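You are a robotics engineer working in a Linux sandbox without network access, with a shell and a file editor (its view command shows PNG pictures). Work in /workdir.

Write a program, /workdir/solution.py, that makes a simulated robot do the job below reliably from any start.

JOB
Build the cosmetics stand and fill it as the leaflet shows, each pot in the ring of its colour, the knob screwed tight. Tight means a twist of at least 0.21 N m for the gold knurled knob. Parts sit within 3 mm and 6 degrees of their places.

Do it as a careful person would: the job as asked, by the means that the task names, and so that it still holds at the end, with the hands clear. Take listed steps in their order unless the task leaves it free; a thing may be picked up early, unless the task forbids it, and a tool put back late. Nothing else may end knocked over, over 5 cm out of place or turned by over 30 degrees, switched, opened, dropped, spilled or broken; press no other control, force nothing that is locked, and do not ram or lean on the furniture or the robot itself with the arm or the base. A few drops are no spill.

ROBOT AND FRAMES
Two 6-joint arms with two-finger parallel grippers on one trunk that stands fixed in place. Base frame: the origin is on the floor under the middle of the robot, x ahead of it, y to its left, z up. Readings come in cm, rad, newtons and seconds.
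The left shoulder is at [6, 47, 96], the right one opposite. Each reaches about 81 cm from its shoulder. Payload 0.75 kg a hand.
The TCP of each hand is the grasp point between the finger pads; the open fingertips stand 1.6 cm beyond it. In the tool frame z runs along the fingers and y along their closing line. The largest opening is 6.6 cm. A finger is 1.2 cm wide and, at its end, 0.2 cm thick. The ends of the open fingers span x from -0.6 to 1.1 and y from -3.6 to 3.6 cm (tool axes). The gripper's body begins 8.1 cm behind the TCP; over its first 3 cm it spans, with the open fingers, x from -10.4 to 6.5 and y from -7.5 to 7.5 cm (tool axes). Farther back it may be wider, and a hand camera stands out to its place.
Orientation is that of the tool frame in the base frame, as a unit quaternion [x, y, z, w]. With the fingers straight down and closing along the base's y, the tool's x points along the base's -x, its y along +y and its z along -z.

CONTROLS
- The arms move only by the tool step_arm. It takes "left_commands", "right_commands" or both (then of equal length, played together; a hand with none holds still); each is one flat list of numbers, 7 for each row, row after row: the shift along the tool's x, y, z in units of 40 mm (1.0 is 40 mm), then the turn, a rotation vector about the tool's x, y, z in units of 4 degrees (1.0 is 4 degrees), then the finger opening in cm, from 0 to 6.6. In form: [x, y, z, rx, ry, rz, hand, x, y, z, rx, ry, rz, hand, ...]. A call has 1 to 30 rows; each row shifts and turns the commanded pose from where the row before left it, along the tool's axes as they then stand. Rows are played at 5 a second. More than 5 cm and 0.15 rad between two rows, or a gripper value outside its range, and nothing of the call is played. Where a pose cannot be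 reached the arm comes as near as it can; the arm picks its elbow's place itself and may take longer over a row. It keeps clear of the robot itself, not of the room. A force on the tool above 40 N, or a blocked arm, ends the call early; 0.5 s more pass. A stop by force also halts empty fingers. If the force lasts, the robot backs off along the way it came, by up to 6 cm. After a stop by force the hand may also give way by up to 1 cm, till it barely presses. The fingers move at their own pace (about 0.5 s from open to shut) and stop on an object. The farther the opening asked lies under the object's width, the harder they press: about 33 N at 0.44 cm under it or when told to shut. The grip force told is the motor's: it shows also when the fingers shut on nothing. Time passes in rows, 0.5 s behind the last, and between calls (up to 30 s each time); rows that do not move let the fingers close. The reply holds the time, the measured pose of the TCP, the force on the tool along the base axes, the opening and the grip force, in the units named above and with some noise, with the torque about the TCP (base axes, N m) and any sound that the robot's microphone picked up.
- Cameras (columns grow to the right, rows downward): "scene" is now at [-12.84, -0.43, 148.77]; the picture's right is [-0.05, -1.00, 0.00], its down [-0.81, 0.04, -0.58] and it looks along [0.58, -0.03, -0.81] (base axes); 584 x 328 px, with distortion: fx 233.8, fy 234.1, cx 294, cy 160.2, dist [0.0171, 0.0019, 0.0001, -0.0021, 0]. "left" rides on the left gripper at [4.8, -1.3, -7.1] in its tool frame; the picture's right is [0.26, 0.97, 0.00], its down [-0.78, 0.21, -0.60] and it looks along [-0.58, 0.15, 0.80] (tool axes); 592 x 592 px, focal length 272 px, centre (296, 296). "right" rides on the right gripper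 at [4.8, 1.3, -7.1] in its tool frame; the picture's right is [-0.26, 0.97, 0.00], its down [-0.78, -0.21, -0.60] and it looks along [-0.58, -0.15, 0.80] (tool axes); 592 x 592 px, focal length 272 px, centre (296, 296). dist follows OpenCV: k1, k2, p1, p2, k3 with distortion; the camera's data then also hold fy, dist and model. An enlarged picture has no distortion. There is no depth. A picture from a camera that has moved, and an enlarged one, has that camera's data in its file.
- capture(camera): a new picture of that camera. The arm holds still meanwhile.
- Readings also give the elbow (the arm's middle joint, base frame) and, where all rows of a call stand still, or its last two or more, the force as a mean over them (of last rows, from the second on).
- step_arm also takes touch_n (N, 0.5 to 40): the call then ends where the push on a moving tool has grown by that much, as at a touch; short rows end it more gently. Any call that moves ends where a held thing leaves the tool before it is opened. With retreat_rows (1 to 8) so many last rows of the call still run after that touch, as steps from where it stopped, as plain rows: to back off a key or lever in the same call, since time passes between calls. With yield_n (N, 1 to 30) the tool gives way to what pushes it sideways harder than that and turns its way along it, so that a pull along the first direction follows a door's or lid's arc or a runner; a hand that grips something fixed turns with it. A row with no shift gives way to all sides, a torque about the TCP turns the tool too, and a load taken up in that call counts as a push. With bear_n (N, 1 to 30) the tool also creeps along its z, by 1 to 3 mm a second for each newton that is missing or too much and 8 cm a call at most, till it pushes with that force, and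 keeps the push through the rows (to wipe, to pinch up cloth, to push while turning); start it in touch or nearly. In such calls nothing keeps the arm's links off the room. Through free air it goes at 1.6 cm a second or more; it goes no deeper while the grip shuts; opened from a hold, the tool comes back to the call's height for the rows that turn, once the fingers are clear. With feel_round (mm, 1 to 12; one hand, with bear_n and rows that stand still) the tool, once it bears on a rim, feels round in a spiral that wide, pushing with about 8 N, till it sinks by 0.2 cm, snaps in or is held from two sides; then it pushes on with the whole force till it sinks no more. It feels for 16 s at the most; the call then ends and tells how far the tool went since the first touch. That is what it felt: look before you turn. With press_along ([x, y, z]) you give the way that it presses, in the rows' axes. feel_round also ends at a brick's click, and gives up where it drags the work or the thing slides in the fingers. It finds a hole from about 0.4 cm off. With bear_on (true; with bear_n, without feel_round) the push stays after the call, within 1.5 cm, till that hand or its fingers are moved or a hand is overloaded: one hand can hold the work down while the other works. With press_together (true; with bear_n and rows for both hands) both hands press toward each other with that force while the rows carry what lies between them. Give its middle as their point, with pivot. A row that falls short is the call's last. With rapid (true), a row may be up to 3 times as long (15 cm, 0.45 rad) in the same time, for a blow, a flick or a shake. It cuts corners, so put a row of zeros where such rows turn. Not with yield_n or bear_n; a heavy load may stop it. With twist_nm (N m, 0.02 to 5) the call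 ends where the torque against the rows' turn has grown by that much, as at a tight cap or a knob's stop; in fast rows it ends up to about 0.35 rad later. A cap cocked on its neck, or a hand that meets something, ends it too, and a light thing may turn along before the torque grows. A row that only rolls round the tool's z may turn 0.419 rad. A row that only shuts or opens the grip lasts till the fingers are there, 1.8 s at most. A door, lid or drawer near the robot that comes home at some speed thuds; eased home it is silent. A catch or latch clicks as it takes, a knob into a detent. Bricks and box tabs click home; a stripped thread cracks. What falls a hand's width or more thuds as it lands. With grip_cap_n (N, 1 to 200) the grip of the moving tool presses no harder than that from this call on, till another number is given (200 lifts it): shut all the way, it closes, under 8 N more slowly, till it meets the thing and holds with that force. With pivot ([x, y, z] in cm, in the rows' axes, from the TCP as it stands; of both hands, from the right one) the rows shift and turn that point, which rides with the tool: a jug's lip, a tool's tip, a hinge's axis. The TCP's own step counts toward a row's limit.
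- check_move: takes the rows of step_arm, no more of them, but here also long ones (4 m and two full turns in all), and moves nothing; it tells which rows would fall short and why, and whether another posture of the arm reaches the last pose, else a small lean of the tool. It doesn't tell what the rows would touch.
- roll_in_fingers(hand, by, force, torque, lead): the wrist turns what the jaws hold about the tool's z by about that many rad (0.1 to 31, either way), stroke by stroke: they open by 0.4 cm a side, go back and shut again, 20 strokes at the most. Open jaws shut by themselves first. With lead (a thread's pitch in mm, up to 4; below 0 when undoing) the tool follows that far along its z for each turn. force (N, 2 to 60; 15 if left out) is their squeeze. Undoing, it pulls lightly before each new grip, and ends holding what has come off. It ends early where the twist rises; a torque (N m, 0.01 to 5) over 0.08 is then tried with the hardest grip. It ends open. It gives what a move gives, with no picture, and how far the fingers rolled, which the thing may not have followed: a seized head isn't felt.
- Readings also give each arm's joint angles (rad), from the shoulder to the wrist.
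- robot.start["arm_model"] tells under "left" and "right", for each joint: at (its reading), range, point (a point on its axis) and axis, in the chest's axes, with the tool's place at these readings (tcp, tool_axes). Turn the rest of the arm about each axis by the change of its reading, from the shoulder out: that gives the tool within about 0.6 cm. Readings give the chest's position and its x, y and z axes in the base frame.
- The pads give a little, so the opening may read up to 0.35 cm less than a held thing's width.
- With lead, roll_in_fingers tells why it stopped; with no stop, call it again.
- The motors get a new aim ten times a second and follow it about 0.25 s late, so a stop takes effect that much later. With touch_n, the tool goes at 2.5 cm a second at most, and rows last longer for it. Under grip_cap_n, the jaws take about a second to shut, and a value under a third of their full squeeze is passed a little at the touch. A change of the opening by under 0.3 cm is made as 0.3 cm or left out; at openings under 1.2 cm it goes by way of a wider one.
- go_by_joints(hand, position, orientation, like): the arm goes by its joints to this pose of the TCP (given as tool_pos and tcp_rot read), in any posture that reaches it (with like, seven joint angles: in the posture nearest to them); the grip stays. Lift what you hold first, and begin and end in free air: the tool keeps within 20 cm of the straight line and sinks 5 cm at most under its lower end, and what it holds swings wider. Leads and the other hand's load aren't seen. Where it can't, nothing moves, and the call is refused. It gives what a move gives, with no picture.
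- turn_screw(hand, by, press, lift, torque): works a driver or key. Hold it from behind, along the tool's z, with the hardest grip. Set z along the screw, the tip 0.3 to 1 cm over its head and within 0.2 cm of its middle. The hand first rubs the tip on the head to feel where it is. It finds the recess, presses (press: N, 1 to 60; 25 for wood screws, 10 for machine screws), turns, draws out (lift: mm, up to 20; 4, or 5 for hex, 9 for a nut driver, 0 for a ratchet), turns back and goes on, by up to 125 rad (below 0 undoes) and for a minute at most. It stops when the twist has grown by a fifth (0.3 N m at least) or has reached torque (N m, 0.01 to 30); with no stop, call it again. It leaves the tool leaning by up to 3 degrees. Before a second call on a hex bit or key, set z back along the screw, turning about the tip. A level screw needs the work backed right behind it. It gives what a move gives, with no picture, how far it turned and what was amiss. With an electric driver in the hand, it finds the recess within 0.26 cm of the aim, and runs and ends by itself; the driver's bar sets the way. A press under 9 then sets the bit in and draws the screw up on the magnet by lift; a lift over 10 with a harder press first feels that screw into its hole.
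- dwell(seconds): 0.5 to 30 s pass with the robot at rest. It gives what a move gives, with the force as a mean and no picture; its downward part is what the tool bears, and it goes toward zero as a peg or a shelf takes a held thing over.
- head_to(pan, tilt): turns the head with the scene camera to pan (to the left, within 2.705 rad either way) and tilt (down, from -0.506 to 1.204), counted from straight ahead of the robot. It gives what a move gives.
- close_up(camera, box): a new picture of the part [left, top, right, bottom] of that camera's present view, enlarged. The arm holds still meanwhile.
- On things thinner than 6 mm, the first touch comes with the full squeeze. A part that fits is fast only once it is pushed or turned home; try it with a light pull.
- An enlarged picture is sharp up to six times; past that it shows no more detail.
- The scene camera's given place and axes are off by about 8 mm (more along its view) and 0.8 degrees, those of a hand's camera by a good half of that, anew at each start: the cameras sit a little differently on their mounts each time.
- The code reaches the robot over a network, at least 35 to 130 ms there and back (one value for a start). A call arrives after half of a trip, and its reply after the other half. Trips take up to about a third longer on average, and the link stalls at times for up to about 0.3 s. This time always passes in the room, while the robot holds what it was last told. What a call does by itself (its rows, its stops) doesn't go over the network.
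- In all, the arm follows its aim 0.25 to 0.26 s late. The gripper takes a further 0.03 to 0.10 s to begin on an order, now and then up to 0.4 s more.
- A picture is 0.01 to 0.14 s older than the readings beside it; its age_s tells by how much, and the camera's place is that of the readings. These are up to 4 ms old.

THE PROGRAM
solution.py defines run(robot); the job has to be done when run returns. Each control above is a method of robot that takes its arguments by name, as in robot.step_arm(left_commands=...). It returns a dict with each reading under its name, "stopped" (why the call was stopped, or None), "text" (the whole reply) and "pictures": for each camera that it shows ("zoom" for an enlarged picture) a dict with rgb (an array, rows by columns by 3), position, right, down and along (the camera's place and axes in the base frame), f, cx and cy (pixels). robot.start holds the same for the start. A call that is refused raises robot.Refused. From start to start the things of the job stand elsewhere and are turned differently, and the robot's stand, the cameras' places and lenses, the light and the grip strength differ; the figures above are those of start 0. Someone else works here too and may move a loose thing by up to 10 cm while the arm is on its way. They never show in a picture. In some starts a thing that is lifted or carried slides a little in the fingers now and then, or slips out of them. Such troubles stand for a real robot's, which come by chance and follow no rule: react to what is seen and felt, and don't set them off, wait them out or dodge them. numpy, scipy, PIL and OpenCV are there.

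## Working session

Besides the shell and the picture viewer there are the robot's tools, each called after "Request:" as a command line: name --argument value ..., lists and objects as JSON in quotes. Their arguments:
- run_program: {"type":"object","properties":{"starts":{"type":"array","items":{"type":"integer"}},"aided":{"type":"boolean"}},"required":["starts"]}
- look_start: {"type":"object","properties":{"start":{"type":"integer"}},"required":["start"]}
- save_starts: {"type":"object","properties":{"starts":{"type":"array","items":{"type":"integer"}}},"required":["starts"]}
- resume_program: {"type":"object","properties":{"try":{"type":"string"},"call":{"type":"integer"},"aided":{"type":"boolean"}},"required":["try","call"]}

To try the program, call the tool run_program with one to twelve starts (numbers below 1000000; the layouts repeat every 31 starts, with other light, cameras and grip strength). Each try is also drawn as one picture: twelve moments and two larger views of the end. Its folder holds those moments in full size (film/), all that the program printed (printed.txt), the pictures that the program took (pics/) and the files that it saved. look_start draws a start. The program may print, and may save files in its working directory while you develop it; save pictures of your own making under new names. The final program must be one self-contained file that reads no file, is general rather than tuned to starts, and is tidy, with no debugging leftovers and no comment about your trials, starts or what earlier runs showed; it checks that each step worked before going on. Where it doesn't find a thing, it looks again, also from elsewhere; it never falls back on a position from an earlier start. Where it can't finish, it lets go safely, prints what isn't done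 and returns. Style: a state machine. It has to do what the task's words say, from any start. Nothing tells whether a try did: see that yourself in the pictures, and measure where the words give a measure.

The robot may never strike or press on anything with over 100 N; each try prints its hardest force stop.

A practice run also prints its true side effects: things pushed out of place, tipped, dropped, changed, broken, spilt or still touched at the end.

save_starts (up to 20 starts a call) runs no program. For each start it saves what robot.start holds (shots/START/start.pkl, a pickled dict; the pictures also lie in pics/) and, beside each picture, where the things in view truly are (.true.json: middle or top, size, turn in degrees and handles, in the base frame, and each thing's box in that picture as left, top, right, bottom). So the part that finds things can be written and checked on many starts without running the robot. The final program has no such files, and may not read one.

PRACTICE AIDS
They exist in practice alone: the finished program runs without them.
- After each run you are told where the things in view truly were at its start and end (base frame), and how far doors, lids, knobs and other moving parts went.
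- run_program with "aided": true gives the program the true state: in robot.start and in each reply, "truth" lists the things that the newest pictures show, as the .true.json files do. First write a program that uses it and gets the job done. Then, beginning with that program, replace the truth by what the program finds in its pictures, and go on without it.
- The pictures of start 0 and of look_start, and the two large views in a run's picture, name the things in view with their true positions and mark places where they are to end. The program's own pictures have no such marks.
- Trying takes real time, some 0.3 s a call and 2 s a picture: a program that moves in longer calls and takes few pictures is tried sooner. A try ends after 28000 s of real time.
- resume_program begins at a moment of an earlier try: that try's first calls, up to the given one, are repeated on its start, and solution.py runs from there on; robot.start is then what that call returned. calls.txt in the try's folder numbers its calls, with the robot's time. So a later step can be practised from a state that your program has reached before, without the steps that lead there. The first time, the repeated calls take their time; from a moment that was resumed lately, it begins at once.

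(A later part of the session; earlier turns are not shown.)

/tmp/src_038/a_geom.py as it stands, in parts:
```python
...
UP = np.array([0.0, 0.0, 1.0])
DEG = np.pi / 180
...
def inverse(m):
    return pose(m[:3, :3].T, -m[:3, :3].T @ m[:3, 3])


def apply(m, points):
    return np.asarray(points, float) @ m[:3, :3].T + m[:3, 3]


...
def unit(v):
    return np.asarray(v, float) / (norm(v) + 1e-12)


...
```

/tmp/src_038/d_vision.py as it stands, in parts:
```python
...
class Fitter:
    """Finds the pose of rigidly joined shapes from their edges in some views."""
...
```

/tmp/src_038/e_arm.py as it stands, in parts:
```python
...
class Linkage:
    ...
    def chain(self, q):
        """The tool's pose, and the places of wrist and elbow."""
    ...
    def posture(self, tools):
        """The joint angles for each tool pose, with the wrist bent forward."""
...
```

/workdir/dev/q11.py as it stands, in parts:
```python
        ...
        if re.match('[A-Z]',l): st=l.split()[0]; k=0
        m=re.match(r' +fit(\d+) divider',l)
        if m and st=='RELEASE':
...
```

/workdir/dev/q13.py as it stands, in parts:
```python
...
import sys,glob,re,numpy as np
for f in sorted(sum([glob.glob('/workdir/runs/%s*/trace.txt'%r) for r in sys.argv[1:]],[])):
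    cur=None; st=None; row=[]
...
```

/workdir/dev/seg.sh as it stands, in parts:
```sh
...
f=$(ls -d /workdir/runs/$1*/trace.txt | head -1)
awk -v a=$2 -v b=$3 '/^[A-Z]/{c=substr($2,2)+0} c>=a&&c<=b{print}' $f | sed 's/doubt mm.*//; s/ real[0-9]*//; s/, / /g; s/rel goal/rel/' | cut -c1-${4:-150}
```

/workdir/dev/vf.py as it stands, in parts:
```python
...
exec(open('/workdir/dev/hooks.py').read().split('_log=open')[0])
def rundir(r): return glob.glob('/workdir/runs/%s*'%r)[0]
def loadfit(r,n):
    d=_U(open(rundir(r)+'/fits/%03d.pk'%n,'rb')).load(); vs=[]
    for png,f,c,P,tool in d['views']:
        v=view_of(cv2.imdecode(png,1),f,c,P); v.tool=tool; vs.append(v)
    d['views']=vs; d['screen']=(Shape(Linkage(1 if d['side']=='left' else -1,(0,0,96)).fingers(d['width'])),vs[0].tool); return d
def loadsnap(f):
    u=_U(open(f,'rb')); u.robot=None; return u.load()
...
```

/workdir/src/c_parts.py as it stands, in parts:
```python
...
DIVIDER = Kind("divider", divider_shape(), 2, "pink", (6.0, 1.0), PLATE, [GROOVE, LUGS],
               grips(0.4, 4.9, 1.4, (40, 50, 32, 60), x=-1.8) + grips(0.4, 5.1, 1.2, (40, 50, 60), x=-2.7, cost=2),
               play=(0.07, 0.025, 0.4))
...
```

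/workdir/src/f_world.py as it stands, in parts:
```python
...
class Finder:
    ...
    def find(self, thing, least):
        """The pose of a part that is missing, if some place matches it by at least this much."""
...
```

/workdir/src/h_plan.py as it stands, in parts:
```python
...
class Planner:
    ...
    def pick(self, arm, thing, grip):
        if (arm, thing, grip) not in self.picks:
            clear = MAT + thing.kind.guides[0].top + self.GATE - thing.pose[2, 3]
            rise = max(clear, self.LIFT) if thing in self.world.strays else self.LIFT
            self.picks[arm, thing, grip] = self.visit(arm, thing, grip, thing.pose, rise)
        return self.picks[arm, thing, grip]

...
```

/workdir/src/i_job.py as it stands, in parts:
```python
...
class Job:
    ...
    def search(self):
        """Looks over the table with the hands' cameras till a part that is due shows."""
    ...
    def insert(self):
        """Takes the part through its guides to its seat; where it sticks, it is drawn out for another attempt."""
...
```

```bash
cd /workdir/dev; cat > q14.py <<'E'
"""divider in-hand fits with the anchored prior"""
import vf,sys,glob,os,re
from core import *
def root(tool,mid,doubt,h):
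    y=tool[:3,1]; pad=tool[:3,3]+0.8*tool[:3,2]; z0=np.zeros(3)
    cols=[np.r_[y*0.08,z0],np.r_[z0,tool[:3,0]*0.6*DEG],np.r_[z0,tool[:3,2]*0.6*DEG],np.r_[UP*doubt,z0],np.r_[np.cross(y,UP)*doubt*h,z0],np.r_[np.cross(y,mid-pad),y]*12*doubt*DEG]
    return np.array(cols).T
for d in sorted(sum([glob.glob('/workdir/runs/%s*'%r) for r in sys.argv[1:]],[])):
    L=open(d+'/trace.txt').read().split('\n'); st=None; fits=[]; hist=[]
    for l in L:
        if re.match('[A-Z]',l): hist.append(l.split()[0]); k=0
        m=re.match(r' +fit(\d+) divider',l)
        if m and hist[-3:]==['PICK','CARRY','LINE_UP']:
            k+=1
            if k==1: fits.append(int(m.group(1)))
    for n in fits:
        f=vf.loadfit(os.path.basename(d),n); P=f['before']; F=Fitter(f['views'],f['bodies'],f['others']+[f['screen']],DIVIDER.middle)
        tool=f['views'][0].tool; row=[]
        for h in (0.0,0.25,1):
            fit=F.find(P,root(tool,apply(P,DIVIDER.middle),0.3,h)); r=inverse(P)@fit.pose
            ends=apply(r,[(-3.8,0,0),(3.8,0,0)])-[(-3.8,0,0),(3.8,0,0)]
            row.append('m%.2f x%+.2f y%+.2f%+.2f z%+.2f%+.2f |'%(fit.match,ends[0,0],ends[0,1],ends[1,1],ends[0,2],ends[1,2]))
        print(os.path.basename(d)[4:],n,*row)
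E
python3 q14.py 042 038_start41 038_start33
```

```text
start33 66 m0.78 x+0.05 y+0.01-0.01 z+0.08+0.16 | m0.78 x+0.06 y+0.01-0.01 z+0.08+0.13 | m0.79 x+0.07 y+0.01-0.02 z+0.07+0.08 |
start33 85 m0.78 x+0.05 y-0.00+0.01 z+0.07+0.16 | m0.79 x+0.06 y-0.00+0.01 z+0.07+0.13 | m0.79 x+0.07 y-0.00-0.00 z+0.05+0.06 |
start33 109 m0.78 x+0.01 y+0.02-0.02 z+0.07+0.08 | m0.78 x+0.02 y+0.02-0.02 z+0.06+0.05 | m0.80 x+0.01 y+0.02-0.03 z+0.09-0.07 |
start33 128 m0.77 x+0.04 y+0.01-0.02 z-0.04+0.03 | m0.77 x+0.04 y+0.01-0.02 z-0.03+0.05 | m0.77 x+0.03 y+0.01-0.01 z-0.02+0.10 |
start41 356 m0.69 x+0.02 y-0.01+0.03 z-0.05-0.02 | m0.71 x+0.04 y-0.01+0.03 z-0.06-0.03 | m0.73 x+0.08 y-0.02+0.02 z-0.09-0.15 |
start41 414 m0.71 x+0.14 y+0.01+0.03 z-0.08+0.17 | m0.73 x+0.16 y+0.00+0.02 z-0.09+0.11 | m0.75 x+0.33 y-0.03-0.01 z-0.32-0.09 |
start41 533 m0.76 x+0.04 y+0.01+0.02 z-0.02+0.04 | m0.76 x+0.04 y+0.01+0.02 z-0.03+0.04 | m0.76 x+0.04 y+0.01+0.01 z-0.03+0.02 |
start41 552 m0.73 x+0.12 y+0.01+0.02 z-0.01+0.18 | m0.73 x+0.11 y+0.00-0.00 z-0.07+0.07 | m0.74 x+0.21 y-0.01-0.02 z-0.17-0.09 |
start20 65 m0.61 x+0.15 y-0.04+0.01 z+0.01+0.26 | m0.63 x+0.08 y-0.03+0.01 z+0.10+0.16 | m0.63 x+0.10 y-0.03+0.01 z+0.08+0.07 |
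start20 93 m0.81 x-0.02 y-0.02+0.00 z+0.10+0.07 | m0.81 x+0.00 y-0.02+0.00 z+0.10+0.06 | m0.84 x+0.08 y-0.03+0.00 z+0.12-0.03 |
start20 119 m0.84 x+0.06 y-0.03+0.01 z+0.05+0.16 | m0.84 x+0.05 y-0.02+0.01 z+0.06+0.16 | m0.86 x+0.13 y-0.04+0.01 z+0.05+0.18 |
start20 143 m0.77 x-0.03 y-0.05+0.01 z+0.09+0.04 | m0.77 x-0.04 y-0.05+0.01 z+0.09+0.05 | m0.77 x-0.04 y-0.05+0.01 z+0.10+0.05 |
start21 61 m0.83 x+0.12 y+0.03+0.07 z-0.06+0.14 | m0.83 x+0.12 y+0.03+0.07 z-0.06+0.13 | m0.83 x+0.12 y+0.03+0.06 z-0.06+0.12 |
start21 89 m0.62 x-0.07 y+0.05+0.05 z+0.17+0.05 | m0.66 x+0.16 y+0.03+0.08 z+0.11+0.31 | m0.68 x+0.17 y+0.02+0.06 z+0.10+0.05 |
start21 119 m0.73 x+0.16 y+0.05+0.06 z+0.01+0.28 | m0.73 x+0.16 y+0.05+0.05 z+0.00+0.25 | m0.82 x+0.29 y+0.05+0.04 z-0.07+0.06 |
start21 184 m0.80 x+0.05 y+0.05+0.05 z+0.14+0.22 | m0.80 x+0.05 y+0.05+0.04 z+0.14+0.19 | m0.80 x+0.07 y+0.04+0.04 z+0.12+0.10 |
start21 212 m0.76 x+0.22 y+0.06+0.06 z+0.03+0.40 | m0.78 x+0.24 y+0.06+0.05 z+0.01+0.33 | m0.81 x+0.27 y+0.06+0.03 z-0.02+0.06 |
start22 76 m0.72 x+0.16 y-0.04-0.03 z+0.07+0.34 | m0.74 x+0.17 y-0.04-0.04 z+0.06+0.29 | m0.77 x+0.20 y-0.05-0.06 z+0.04+0.17 |
start22 104 m0.77 x-0.17 y-0.09-0.02 z-0.39-0.69 | m0.76 x-0.18 y-0.09-0.01 z-0.38-0.65 | m0.73 x-0.21 y-0.09-0.00 z-0.34-0.55 |
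start22 183 m0.75 x-0.11 y-0.05-0.08 z+0.09-0.11 | m0.75 x-0.11 y-0.04-0.08 z+0.09-0.09 | m0.75 x-0.12 y-0.04-0.07 z+0.10-0.05 |
start22 209 m0.79 x+0.07 y-0.06-0.08 z+0.13+0.24 | m0.79 x+0.06 y-0.06-0.08 z+0.14+0.29 | m0.79 x+0.04 y-0.06-0.07 z+0.15+0.35 |
start22 239 m0.78 x+0.19 y-0.05-0.03 z+0.09+0.41 | m0.79 x+0.20 y-0.06-0.03 z+0.08+0.34 | m0.81 x+0.23 y-0.07-0.04 z+0.06+0.22 |
start23 83 m0.62 x-0.08 y+0.03-0.03 z+0.14-0.00 | m0.64 x+0.15 y-0.01-0.02 z+0.09+0.25 | m0.69 x+0.12 y-0.01-0.03 z+0.14-0.01 |
start23 153 m0.70 x+0.07 y-0.03-0.01 z+0.14+0.25 | m0.70 x+0.06 y-0.03-0.01 z+0.16+0.21 | m0.73 x+0.08 y-0.03-0.02 z+0.14+0.10 |
start23 179 m0.73 x+0.09 y-0.04-0.01 z+0.07+0.23 | m0.74 x+0.10 y-0.04-0.02 z+0.06+0.18 | m0.79 x+0.14 y-0.04-0.04 z+0.02+0.01 |
start23 208 m0.69 x+0.07 y-0.03-0.03 z+0.01+0.12 | m0.69 x+0.06 y-0.03-0.03 z+0.01+0.13 | m0.80 x+0.33 y-0.03-0.03 z-0.07+0.10 |
start24 70 m0.70 x+0.18 y-0.10-0.04 z+0.05+0.36 | m0.71 x+0.19 y-0.11-0.05 z+0.04+0.31 | m0.73 x+0.22 y-0.11-0.07 z+0.01+0.16 |
start24 94 m0.72 x+0.10 y-0.08-0.04 z+0.11+0.28 | m0.76 x+0.15 y-0.10-0.03 z+0.11+0.29 | m0.80 x+0.19 y-0.10-0.07 z+0.07+0.05 |
start24 125 m0.76 x+0.21 y-0.10-0.07 z-0.02+0.33 | m0.78 x+0.22 y-0.10-0.07 z-0.03+0.28 | m0.80 x+0.24 y-0.11-0.08 z-0.05+0.18 |
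start24 155 m0.84 x-0.13 y+0.04-0.00 z-0.04-0.27 | m0.84 x-0.14 y+0.04-0.01 z-0.03-0.23 | m0.85 x-0.14 y+0.03-0.02 z-0.02-0.17 |
start25 59 m0.81 x+0.11 y+0.01+0.05 z+0.11+0.30 | m0.82 x+0.13 y+0.00+0.04 z+0.09+0.24 | m0.83 x+0.17 y-0.01+0.02 z+0.05+0.11 |
start25 89 m0.75 x+0.07 y+0.00+0.05 z+0.13+0.25 | m0.76 x+0.08 y-0.00+0.04 z+0.11+0.18 | m0.78 x+0.12 y-0.01+0.02 z+0.07+0.04 |
start25 113 m0.67 x-0.05 y+0.00+0.04 z+0.14+0.06 | m0.68 x-0.04 y-0.00+0.03 z+0.13+0.03 | m0.73 x+0.14 y-0.03+0.04 z+0.07+0.01 |
start25 143 m0.63 x+0.02 y-0.00+0.04 z+0.10+0.14 | m0.65 x+0.04 y-0.01+0.03 z+0.08+0.09 | m0.69 x+0.14 y-0.02+0.03 z+0.03+0.00 |
```

```bash
cd /workdir/dev; cat > q15.py <<'E'
import vf,sys,glob,os
from core import *
for d in sorted(sum([glob.glob('/workdir/runs/%s*'%r) for r in sys.argv[1:]],[])):
    rows={'left':[],'right':[]}
    for f in sorted(glob.glob(d+'/snap/*_INSERT.pk')):
        j=vf.loadsnap(f); a=j['move'].pick.arm
        rows[a.side].append((a.read.posture(a.aim)-a.read.posture(a.read_pose))*1000)
    for s,r in rows.items():
        r=np.array(r); print(os.path.basename(d)[4:],s[0],len(r),'waist',r[:,0].round(1).tolist(),'| med',np.median(r,0).round(0),'mad',np.median(np.abs(r-np.median(r,0)),0).round(0))
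E
python3 q15.py 042
```

```text
start20 l 7 waist [4.9, 4.4, 7.0, 10.6, 11.1, 14.7, 5.6] | med [  7. -13.   3. -11.  -8.   8.] mad [3. 3. 2. 3. 5. 5.]
start20 r 11 waist [2.3, -0.7, -0.2, 2.3, 3.5, 4.5, 6.0, 5.9, 3.5, 5.9, 2.8] | med [ 3. -6.  7. -1. -7. -2.] mad [1. 5. 6. 6. 3. 6.]
start21 l 7 waist [2.2, 6.8, 10.1, 12.6, 13.3, 11.9, 15.6] | med [12. -8. -2. -4. -5.  7.] mad [2. 1. 4. 5. 2. 2.]
start21 r 12 waist [-1.0, 3.4, 0.5, 1.6, 1.1, 6.6, 1.4, -1.4, -0.6, 2.6, 3.5, 3.0] | med [ 2.  1.  2. -3. -8.  1.] mad [2. 5. 6. 3. 5. 4.]
start22 l 9 waist [2.2, 2.2, 2.1, 4.4, 11.5, 2.9, 1.8, 1.9, 0.4] | med [  2.  -5.  14.  15. -11.  -5.] mad [0. 1. 3. 4. 2. 5.]
start22 r 11 waist [1.8, 3.0, -0.7, -1.1, -12.5, -3.3, -1.4, -1.6, -1.4, -2.3, -5.2] | med [-1. -0.  0.  7. -2. -1.] mad [1. 3. 4. 2. 2. 5.]
start23 l 7 waist [-0.2, 6.3, 8.7, 3.6, 5.3, 6.3, 5.4] | med [ 5. -4. -2. -3. -6.  5.] mad [1. 3. 1. 2. 4. 4.]
start23 r 13 waist [1.7, 2.4, 3.9, 5.9, 0.4, 11.6, 10.8, 10.8, 9.9, 1.1, 1.8, -1.0, -2.9] | med [ 2. 12. -4.  4.  2.  2.] mad [3. 5. 7. 3. 4. 7.]
start24 l 10 waist [4.9, 3.7, 4.3, 2.1, -2.5, -2.2, -2.0, -1.2, -0.3, 1.4] | med [ 1.  8.  2.  6. -3.  1.] mad [3. 9. 5. 5. 2. 3.]
start24 r 8 waist [4.4, 5.2, 1.2, 5.2, 2.1, 3.4, 3.1, 6.0] | med [ 4. -5. -2. -3. -5.  2.] mad [1. 6. 4. 1. 2. 4.]
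start25 l 5 waist [1.8, 5.7, 9.9, 4.0, 7.2] | med [ 6. -8.  1. -5. -6.  4.] mad [2. 2. 1. 2. 0. 2.]
start25 r 13 waist [4.6, 0.4, 0.7, 4.2, 2.0, 4.7, 2.8, 4.1, 2.4, 5.3, 3.1, 2.9, 4.5] | med [  3. -14.   9.   0. -14.   3.] mad [1. 6. 7. 6. 6. 6.]
```

```bash
cd /workdir; cat > dev/q16.py <<'E'
"""tangential/radial command vs result in guided descents"""
import sys,glob,re,os,numpy as np
sys.path.insert(0,'/workdir/dev'); import vf
from core import *
for f in sorted(sum([glob.glob('/workdir/runs/%s*/trace.txt'%r) for r in sys.argv[1:]],[])):
    st=None; row=[]
    for l in list(open(f))+['END']:
        if re.match('[A-Z]',l):
            if len(row)>1: print(f.split('/')[-2][9:],kind[:3],*row)
            row=[]; st=l.split()[0]
            if st in('PICK','HAUL','PUSH'): kind=l.split()[4]
            if st=='INSERT' and kind in('divider','column'):
                j=vf.loadsnap(os.path.dirname(f)+'/snap/%04d_INSERT.pk'%int(l.split()[1][1:])); a=j['move'].pick.arm
                rad=unit((a.chain(a.joints)[1]-a.base[:3,3])*(1,1,0)); tan=np.cross(UP,rad); row=[a.side[0]]; ok=True
            continue
        if row and 'feel' in l: ok=False
        m=re.search(r'glide c\d+ \[(.*?)\] got \[(.*?)\] F \[(.*?)\].*rel goal \[(.*?)\]',l)
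        if row and m and ok:
            c,g,F,r=(np.array(list(map(float,x.split(',')))) for x in m.groups())
            if c[2]<-0.8 and F[2]<8 and r[2]>1.2 and len(row)<5: row.append('[%.1f t%+.2f>%+.2f r%+.2f>%+.2f]'%(c[2],c@tan,g@tan,c@rad,g@rad))
E
python3 dev/q16.py 042
```

```text
20 col l [-1.9 t+0.00>-0.07 r+0.00>+0.08] [-3.0 t-0.01>-0.03 r+0.01>-0.02] [-3.0 t+0.02>-0.03 r+0.02>-0.09] [-3.0 t+0.04>-0.05 r+0.07>+0.22]
20 div r [-1.5 t+0.00>+0.08 r+0.00>+0.13] [-3.0 t+0.18>+0.23 r+0.17>+0.03] [-1.5 t+0.00>+0.01 r+0.00>-0.09]
20 div r [-1.8 t+0.00>+0.08 r+0.00>+0.02] [-3.0 t-0.33>-0.05 r+0.13>+0.16] [-1.4 t+0.00>-0.10 r+0.00>+0.08]
20 div r [-1.7 t+0.00>+0.11 r+0.00>+0.09] [-3.0 t-0.23>-0.06 r+0.19>+0.14] [-1.5 t+0.00>+0.01 r+0.00>-0.03]
20 div r [-1.8 t+0.00>+0.09 r+0.00>+0.14] [-3.0 t-0.26>-0.04 r-0.10>-0.02] [-1.4 t+0.00>-0.01 r+0.00>-0.07]
21 col l [-2.1 t+0.00>-0.06 r+0.00>+0.06] [-3.0 t+0.07>-0.04 r+0.03>-0.03] [-3.0 t+0.10>-0.05 r+0.05>-0.02] [-3.0 t+0.14>+0.01 r+0.04>+0.05]
21 div r [-1.8 t+0.00>+0.11 r+0.00>-0.05] [-3.0 t+0.12>+0.22 r+0.18>+0.18] [-1.5 t+0.00>+0.01 r+0.00>-0.04]
21 div r [-1.7 t+0.00>+0.02 r+0.00>+0.14] [-3.0 t-0.29>-0.08 r+0.01>+0.07] [-1.4 t+0.00>-0.04 r+0.00>+0.02]
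21 div r [-1.9 t+0.00>+0.14 r+0.00>-0.09] [-3.0 t+0.13>+0.14 r+0.02>-0.04] [-1.4 t+0.00>+0.02 r+0.00>-0.03]
21 div r [-1.9 t+0.00>+0.10 r+0.00>+0.06] [-3.0 t-0.21>-0.08 r+0.13>+0.20] [-1.5 t-0.17>-0.02 r-0.02>+0.02]
22 col l [-1.9 t+0.00>-0.08 r+0.00>+0.08] [-3.0 t+0.00>+0.01 r-0.01>+0.07] [-3.0 t-0.01>+0.00 r-0.04>-0.05] [-3.0 t-0.00>-0.02 r-0.02>+0.01]
22 div r [-2.0 t+0.00>+0.06 r+0.00>+0.33] [-3.0 t+0.17>+0.05 r-0.03>+0.03] [-1.4 t+0.00>+0.03 r+0.00>+0.01]
22 div r [-1.8 t+0.00>-0.05 r+0.00>+0.03] [-3.0 t-0.23>-0.04 r+0.15>+0.27] [-1.6 t-0.19>-0.05 r-0.03>+0.04]
22 div r [-1.7 t+0.00>+0.03 r+0.00>+0.15] [-3.0 t-0.21>-0.03 r+0.08>+0.23]
22 div r [-1.8 t+0.00>-0.02 r+0.00>+0.05] [-3.0 t-0.17>-0.21 r+0.19>+0.19] [-1.6 t-0.03>+0.03 r+0.04>+0.02]
22 div r [-1.9 t+0.00>+0.01 r+0.00>+0.22] [-3.0 t+0.25>+0.11 r+0.04>+0.18] [-1.4 t+0.00>+0.05 r+0.00>+0.02]
22 div r [-1.9 t+0.00>+0.02 r+0.00>+0.21] [-3.0 t+0.22>+0.15 r-0.02>+0.15] [-1.4 t+0.00>-0.02 r+0.00>+0.05]
23 col l [-1.9 t+0.00>-0.06 r+0.00>-0.10] [-3.0 t+0.03>-0.14 r+0.06>-0.12] [-3.0 t+0.13>+0.00 r+0.11>+0.00] [-2.9 t+0.12>+0.05 r+0.14>-0.03]
23 div r [-1.8 t+0.00>+0.01 r+0.00>+0.15] [-3.0 t+0.17>-0.01 r-0.03>+0.17] [-1.7 t+0.18>+0.16 r-0.15>+0.02]
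23 div r [-1.9 t+0.00>-0.01 r+0.00>+0.29] [-3.0 t+0.15>+0.16 r-0.09>+0.07] [-1.4 t+0.00>+0.03 r+0.00>-0.02]
23 div r [-1.9 t+0.00>-0.04 r+0.00>+0.11] [-3.0 t-0.14>-0.13 r+0.13>+0.03] [-1.6 t-0.06>-0.03 r+0.12>+0.10]
23 div r [-1.8 t+0.00>-0.04 r+0.00>+0.05] [-3.0 t+0.08>+0.07 r+0.20>+0.25] [-1.4 t+0.00>-0.01 r+0.00>+0.01]
23 div r [-2.0 t+0.00>-0.01 r+0.00>+0.11] [-3.0 t+0.11>-0.08 r+0.11>+0.12] [-1.4 t+0.00>-0.04 r+0.00>+0.04]
24 col l [-2.0 t+0.00>+0.08 r+0.00>-0.23] [-3.0 t-0.05>+0.00 r+0.02>-0.23] [-3.0 t-0.05>-0.10 r+0.18>+0.04] [-3.0 t+0.02>-0.01 r+0.16>+0.01]
24 div r [-1.9 t+0.00>+0.04 r+0.00>+0.08] [-3.0 t-0.35>-0.08 r+0.01>+0.07] [-1.4 t+0.00>+0.05 r+0.00>-0.00]
24 div r [-2.0 t+0.00>+0.13 r+0.00>+0.31] [-3.0 t+0.06>-0.01 r+0.14>+0.24] [-1.5 t+0.00>-0.03 r+0.00>+0.07]
24 div r [-1.7 t+0.00>+0.06 r+0.00>+0.20] [-3.0 t+0.20>+0.19 r+0.07>+0.31] [-1.4 t+0.00>+0.00 r+0.00>+0.00]
24 div l [-1.9 t+0.00>-0.03 r+0.00>+0.06] [-3.0 t+0.18>+0.04 r-0.11>-0.10] [-1.5 t+0.17>+0.11 r-0.04>+0.01]
25 col l [-1.9 t+0.00>+0.02 r+0.00>-0.07] [-3.0 t-0.10>-0.17 r+0.06>+0.04] [-3.0 t+0.02>-0.06 r+0.03>+0.02] [-3.0 t+0.06>-0.00 r+0.00>+0.06]
25 div r [-1.9 t+0.00>+0.05 r+0.00>+0.04] [-3.0 t+0.06>+0.04 r+0.19>+0.08] [-1.6 t+0.03>+0.05 r+0.14>+0.09]
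25 div r [-1.9 t+0.00>+0.05 r+0.00>+0.04] [-3.0 t+0.00>-0.01 r+0.16>-0.02] [-1.5 t+0.01>+0.08 r+0.17>+0.13]
25 div r [-1.8 t+0.00>+0.18 r+0.00>+0.12] [-3.0 t-0.35>-0.06 r+0.05>+0.17] [-1.4 t+0.00>-0.03 r+0.00>-0.08]
25 div r [-1.7 t+0.00>-0.01 r+0.00>+0.11] [-3.0 t-0.24>+0.02 r-0.10>-0.07] [-1.4 t+0.00>-0.01 r+0.00>-0.05]
```

```bash
cd /workdir; for r in 042_start20 042_start22 042_start24 041_start41; do echo "== $r"; grep -B7 -A8 'left the tool' runs/$r/trace.txt | sed -E 's/ doubt mm.*//; s/^ +//' | cut -c1-140; done
```

```text
== 042_start20
fit310 knob m0.69 n319 moved [-0.0, -0.02, 0.07] [0.3, -0.0, -0.0]
settle True rounds 4 miss [0.13, 0.0, 0.14] [0.2, 0.1, 0.5]
glide c965 [0.12, -0.04, -2.46] got [0.12, -0.04, -2.36] F [-0.0, -1.0, 4.0] w 4.61 
glide c966 [0.0, 0.01, -0.7] got [0.06, -0.02, -0.65] F [2.0, -1.0, 4.0] w 4.61 
glide c967 [-0.06, 0.03, -0.35] got [-0.0, 0.02, -0.26] F [1.0, -1.0, 5.0] w 4.61 
grip 0.0 -> 2.88 25.0 tool moved [-0.0, 0.02, -0.03]
glide c969 [0.0, 0.0, 4.6] got [-0.72, 0.22, 3.0] F [2.0, -1.0, -8.0] w 2.88 rel goal [-0.84, 21.96, -16.17] [0.4, 2.1, -0.0]
TROUBLE the left arm stopped: stopped in row 2 (left hand): the held thing left the tool; the commanded pose is now the measured one
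RECOVER c970 t1340 real1883 
grip 4.6 -> 4.63 0.0 tool moved [0.01, 0.03, 0.0]
glide c974 [0.74, -0.22, 0.45] got [0.56, -0.15, 0.69] F [-12.0, 2.0, 2.0] w 4.63 
SURVEY c974 t1344 real1885 
CHOOSE c981 t1348 real1890 
PICK c981 t1348 real1890 knob l0 cost 2.3 from [45.6, 36.4, 75.0] lean 0
fit311 knob m0.69 n324 moved [-0.02, -0.01, 0.09] [0.3, -0.0, -0.0]
settle True rounds 2 miss [-0.11, -0.07, 0.08] [0.1, 0.3, 0.3]
== 042_start22
PICK c256 t369 real464 blue pot r30 cost 2.1 from [37.8, -23.6, 75.0] lean 0
fit041 blue pot m0.73 n445 moved [-0.08, 0.09, 0.07] [0.0, 0.1, 0.0]
settle True rounds 2 miss [0.11, -0.05, -0.01] [0.0, 0.1, 0.0]
glide c261 [-0.3, -1.37, -2.21] got [-0.28, -1.28, -2.19] F [1.0, 2.0, 5.0] w 5.61 
glide c262 [-0.1, -0.38, -0.54] got [-0.11, -0.36, -0.65] F [1.0, 2.0, 3.0] w 5.61 
glide c263 [-0.02, -0.17, -0.14] got [0.0, -0.15, -0.1] F [2.0, 2.0, 3.0] w 5.61 
grip 0.0 -> 3.92 5.5 tool moved [0.01, -0.18, -0.1]
TROUBLE the right arm stopped: stopped in row 7 (right hand): the held thing left the tool; the commanded pose is now the measured one
RECOVER c265 t388 real482 
grip 5.6 -> 5.56 0.1 tool moved [-0.04, -0.02, 0.04]
glide c269 [0.35, 0.54, 1.5] got [0.16, 0.2, 0.74] F [0.0, -1.0, -5.0] w 5.56 
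SURVEY c269 t393 real485 
CHOOSE c276 t397 real494 
PICK c276 t397 real494 blue pot r42 cost 2.7 from [37.5, -24.3, 75.0] lean 0
fit042 blue pot m0.73 n434 moved [-0.11, 0.01, 0.07] [-0.1, 0.2, 0.0]
settle True rounds 4 miss [-0.04, 0.08, -0.11] [0.2, 0.2, -0.2]
== 042_start24
glide c455 [-0.39, 1.12, -2.16] got [-0.45, 1.22, -1.92] F [-2.0, -3.0, 3.0] w 2.38 
glide c456 [-0.02, 0.2, -0.76] got [0.0, 0.34, -0.64] F [1.0, 1.0, 4.0] w 2.38 
glide c457 [-0.06, -0.0, -0.38] got [-0.08, 0.04, -0.39] F [2.0, 0.0, 4.0] w 2.38 
grip 0.0 -> 0.8 32.7 tool moved [-0.04, 0.01, -0.1]
glide c459 [0.0, 0.0, 2.5] got [-0.34, -0.51, 0.36] F [-8.0, -7.0, -11.0] w 0.8 
glide c460 [0.0, 0.0, 2.14] got [0.1, 0.04, 1.54] F [-3.0, -3.0, -13.0] w 0.8 
steer c461 miss [2.17, 3.11, 1.11] [-30.9, 0.2, -50.2] dq [0.12, -0.015, -0.002, -0.32, -0.283, 0.862] F [5.0, 6.0, 3.0]
TROUBLE the right arm stopped: stopped in row 18 (right hand): the held thing left the tool; the commanded pose is now the measured one
RECOVER c461 t611 real880 
glide c464 [0.0, 0.0, -2.83] got [0.2, 0.31, -0.68] F [0.0, -0.0, 16.0] w 0.0 
glide c465 [0.0, 0.0, -0.4] got [0.02, 0.02, 0.01] F [1.0, -1.0, 18.0] w 0.0 
glide c466 [0.0, 0.0, -0.4] got [0.09, 0.12, 0.07] F [-0.0, -2.0, 20.0] w 0.0 
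glide c467 [0.0, 0.0, -0.4] got [0.05, 0.1, 0.04] F [-1.0, -2.0, 24.0] w 0.0 
glide c468 [0.0, 0.0, -0.4] got [0.12, 0.12, 0.04] F [0.0, -3.0, 26.0] w 0.0 
glide c469 [0.0, 0.0, -0.4] got [0.03, 0.08, 0.02] F [2.0, -2.0, 28.0] w 0.0 
glide c470 [0.0, 0.0, -0.4] got [0.04, 0.09, 0.03] F [-2.0, -6.0, 29.0] w 0.0 
== 041_start41
glide c901 [0.34, -1.75, -1.8] got [0.28, -1.78, -1.7] F [-14.0, 10.0, -1.0] w 2.38 
glide c902 [0.16, -0.38, -0.52] got [0.19, -0.37, -0.47] F [-14.0, 9.0, -2.0] w 2.38 
glide c903 [0.02, -0.22, -0.26] got [-0.01, -0.34, -0.24] F [-15.0, 10.0, -1.0] w 2.38 
grip 0.0 -> 0.68 33.6 tool moved [0.09, 0.04, -0.0]
glide c905 [0.0, 0.0, 2.5] got [-0.11, 0.1, 0.87] F [-18.0, 12.0, -9.0] w 0.68 
glide c906 [0.0, 0.0, 1.63] got [0.02, -0.03, 1.11] F [-13.0, 7.0, -11.0] w 0.68 
steer c907 miss [2.03, -1.3, 0.51] [42.1, 1.2, 40.5] dq [-0.065, -0.003, -0.004, 0.17, -0.176, -0.341] F [-8.0, 6.0, -2.0]
TROUBLE the left arm stopped: stopped in row 8 (left hand): the held thing left the tool; the commanded pose is now the measured one
RECOVER c907 t1346 real447 
glide c910 [0.0, 0.0, -2.51] got [0.11, -0.09, -1.52] F [3.0, -1.0, 5.0] w 0.0 
glide c911 [0.0, 0.0, -0.4] got [0.03, -0.02, -0.29] F [5.0, -4.0, 6.0] w 0.0 
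glide c912 [0.0, 0.0, -0.4] got [0.05, -0.07, -0.05] F [4.0, -4.0, 9.0] w 0.0 
grip 2.4000000000000004 -> 2.4 0.0 tool moved [-0.02, 0.02, -0.0]
glide c914 [-4.93, 0.51, 5.65] got [-4.52, 0.63, 3.45] F [14.0, -12.0, 0.0] w 2.4 
SURVEY c914 t1357 real458 
CHOOSE c921 t1360 real468 
```

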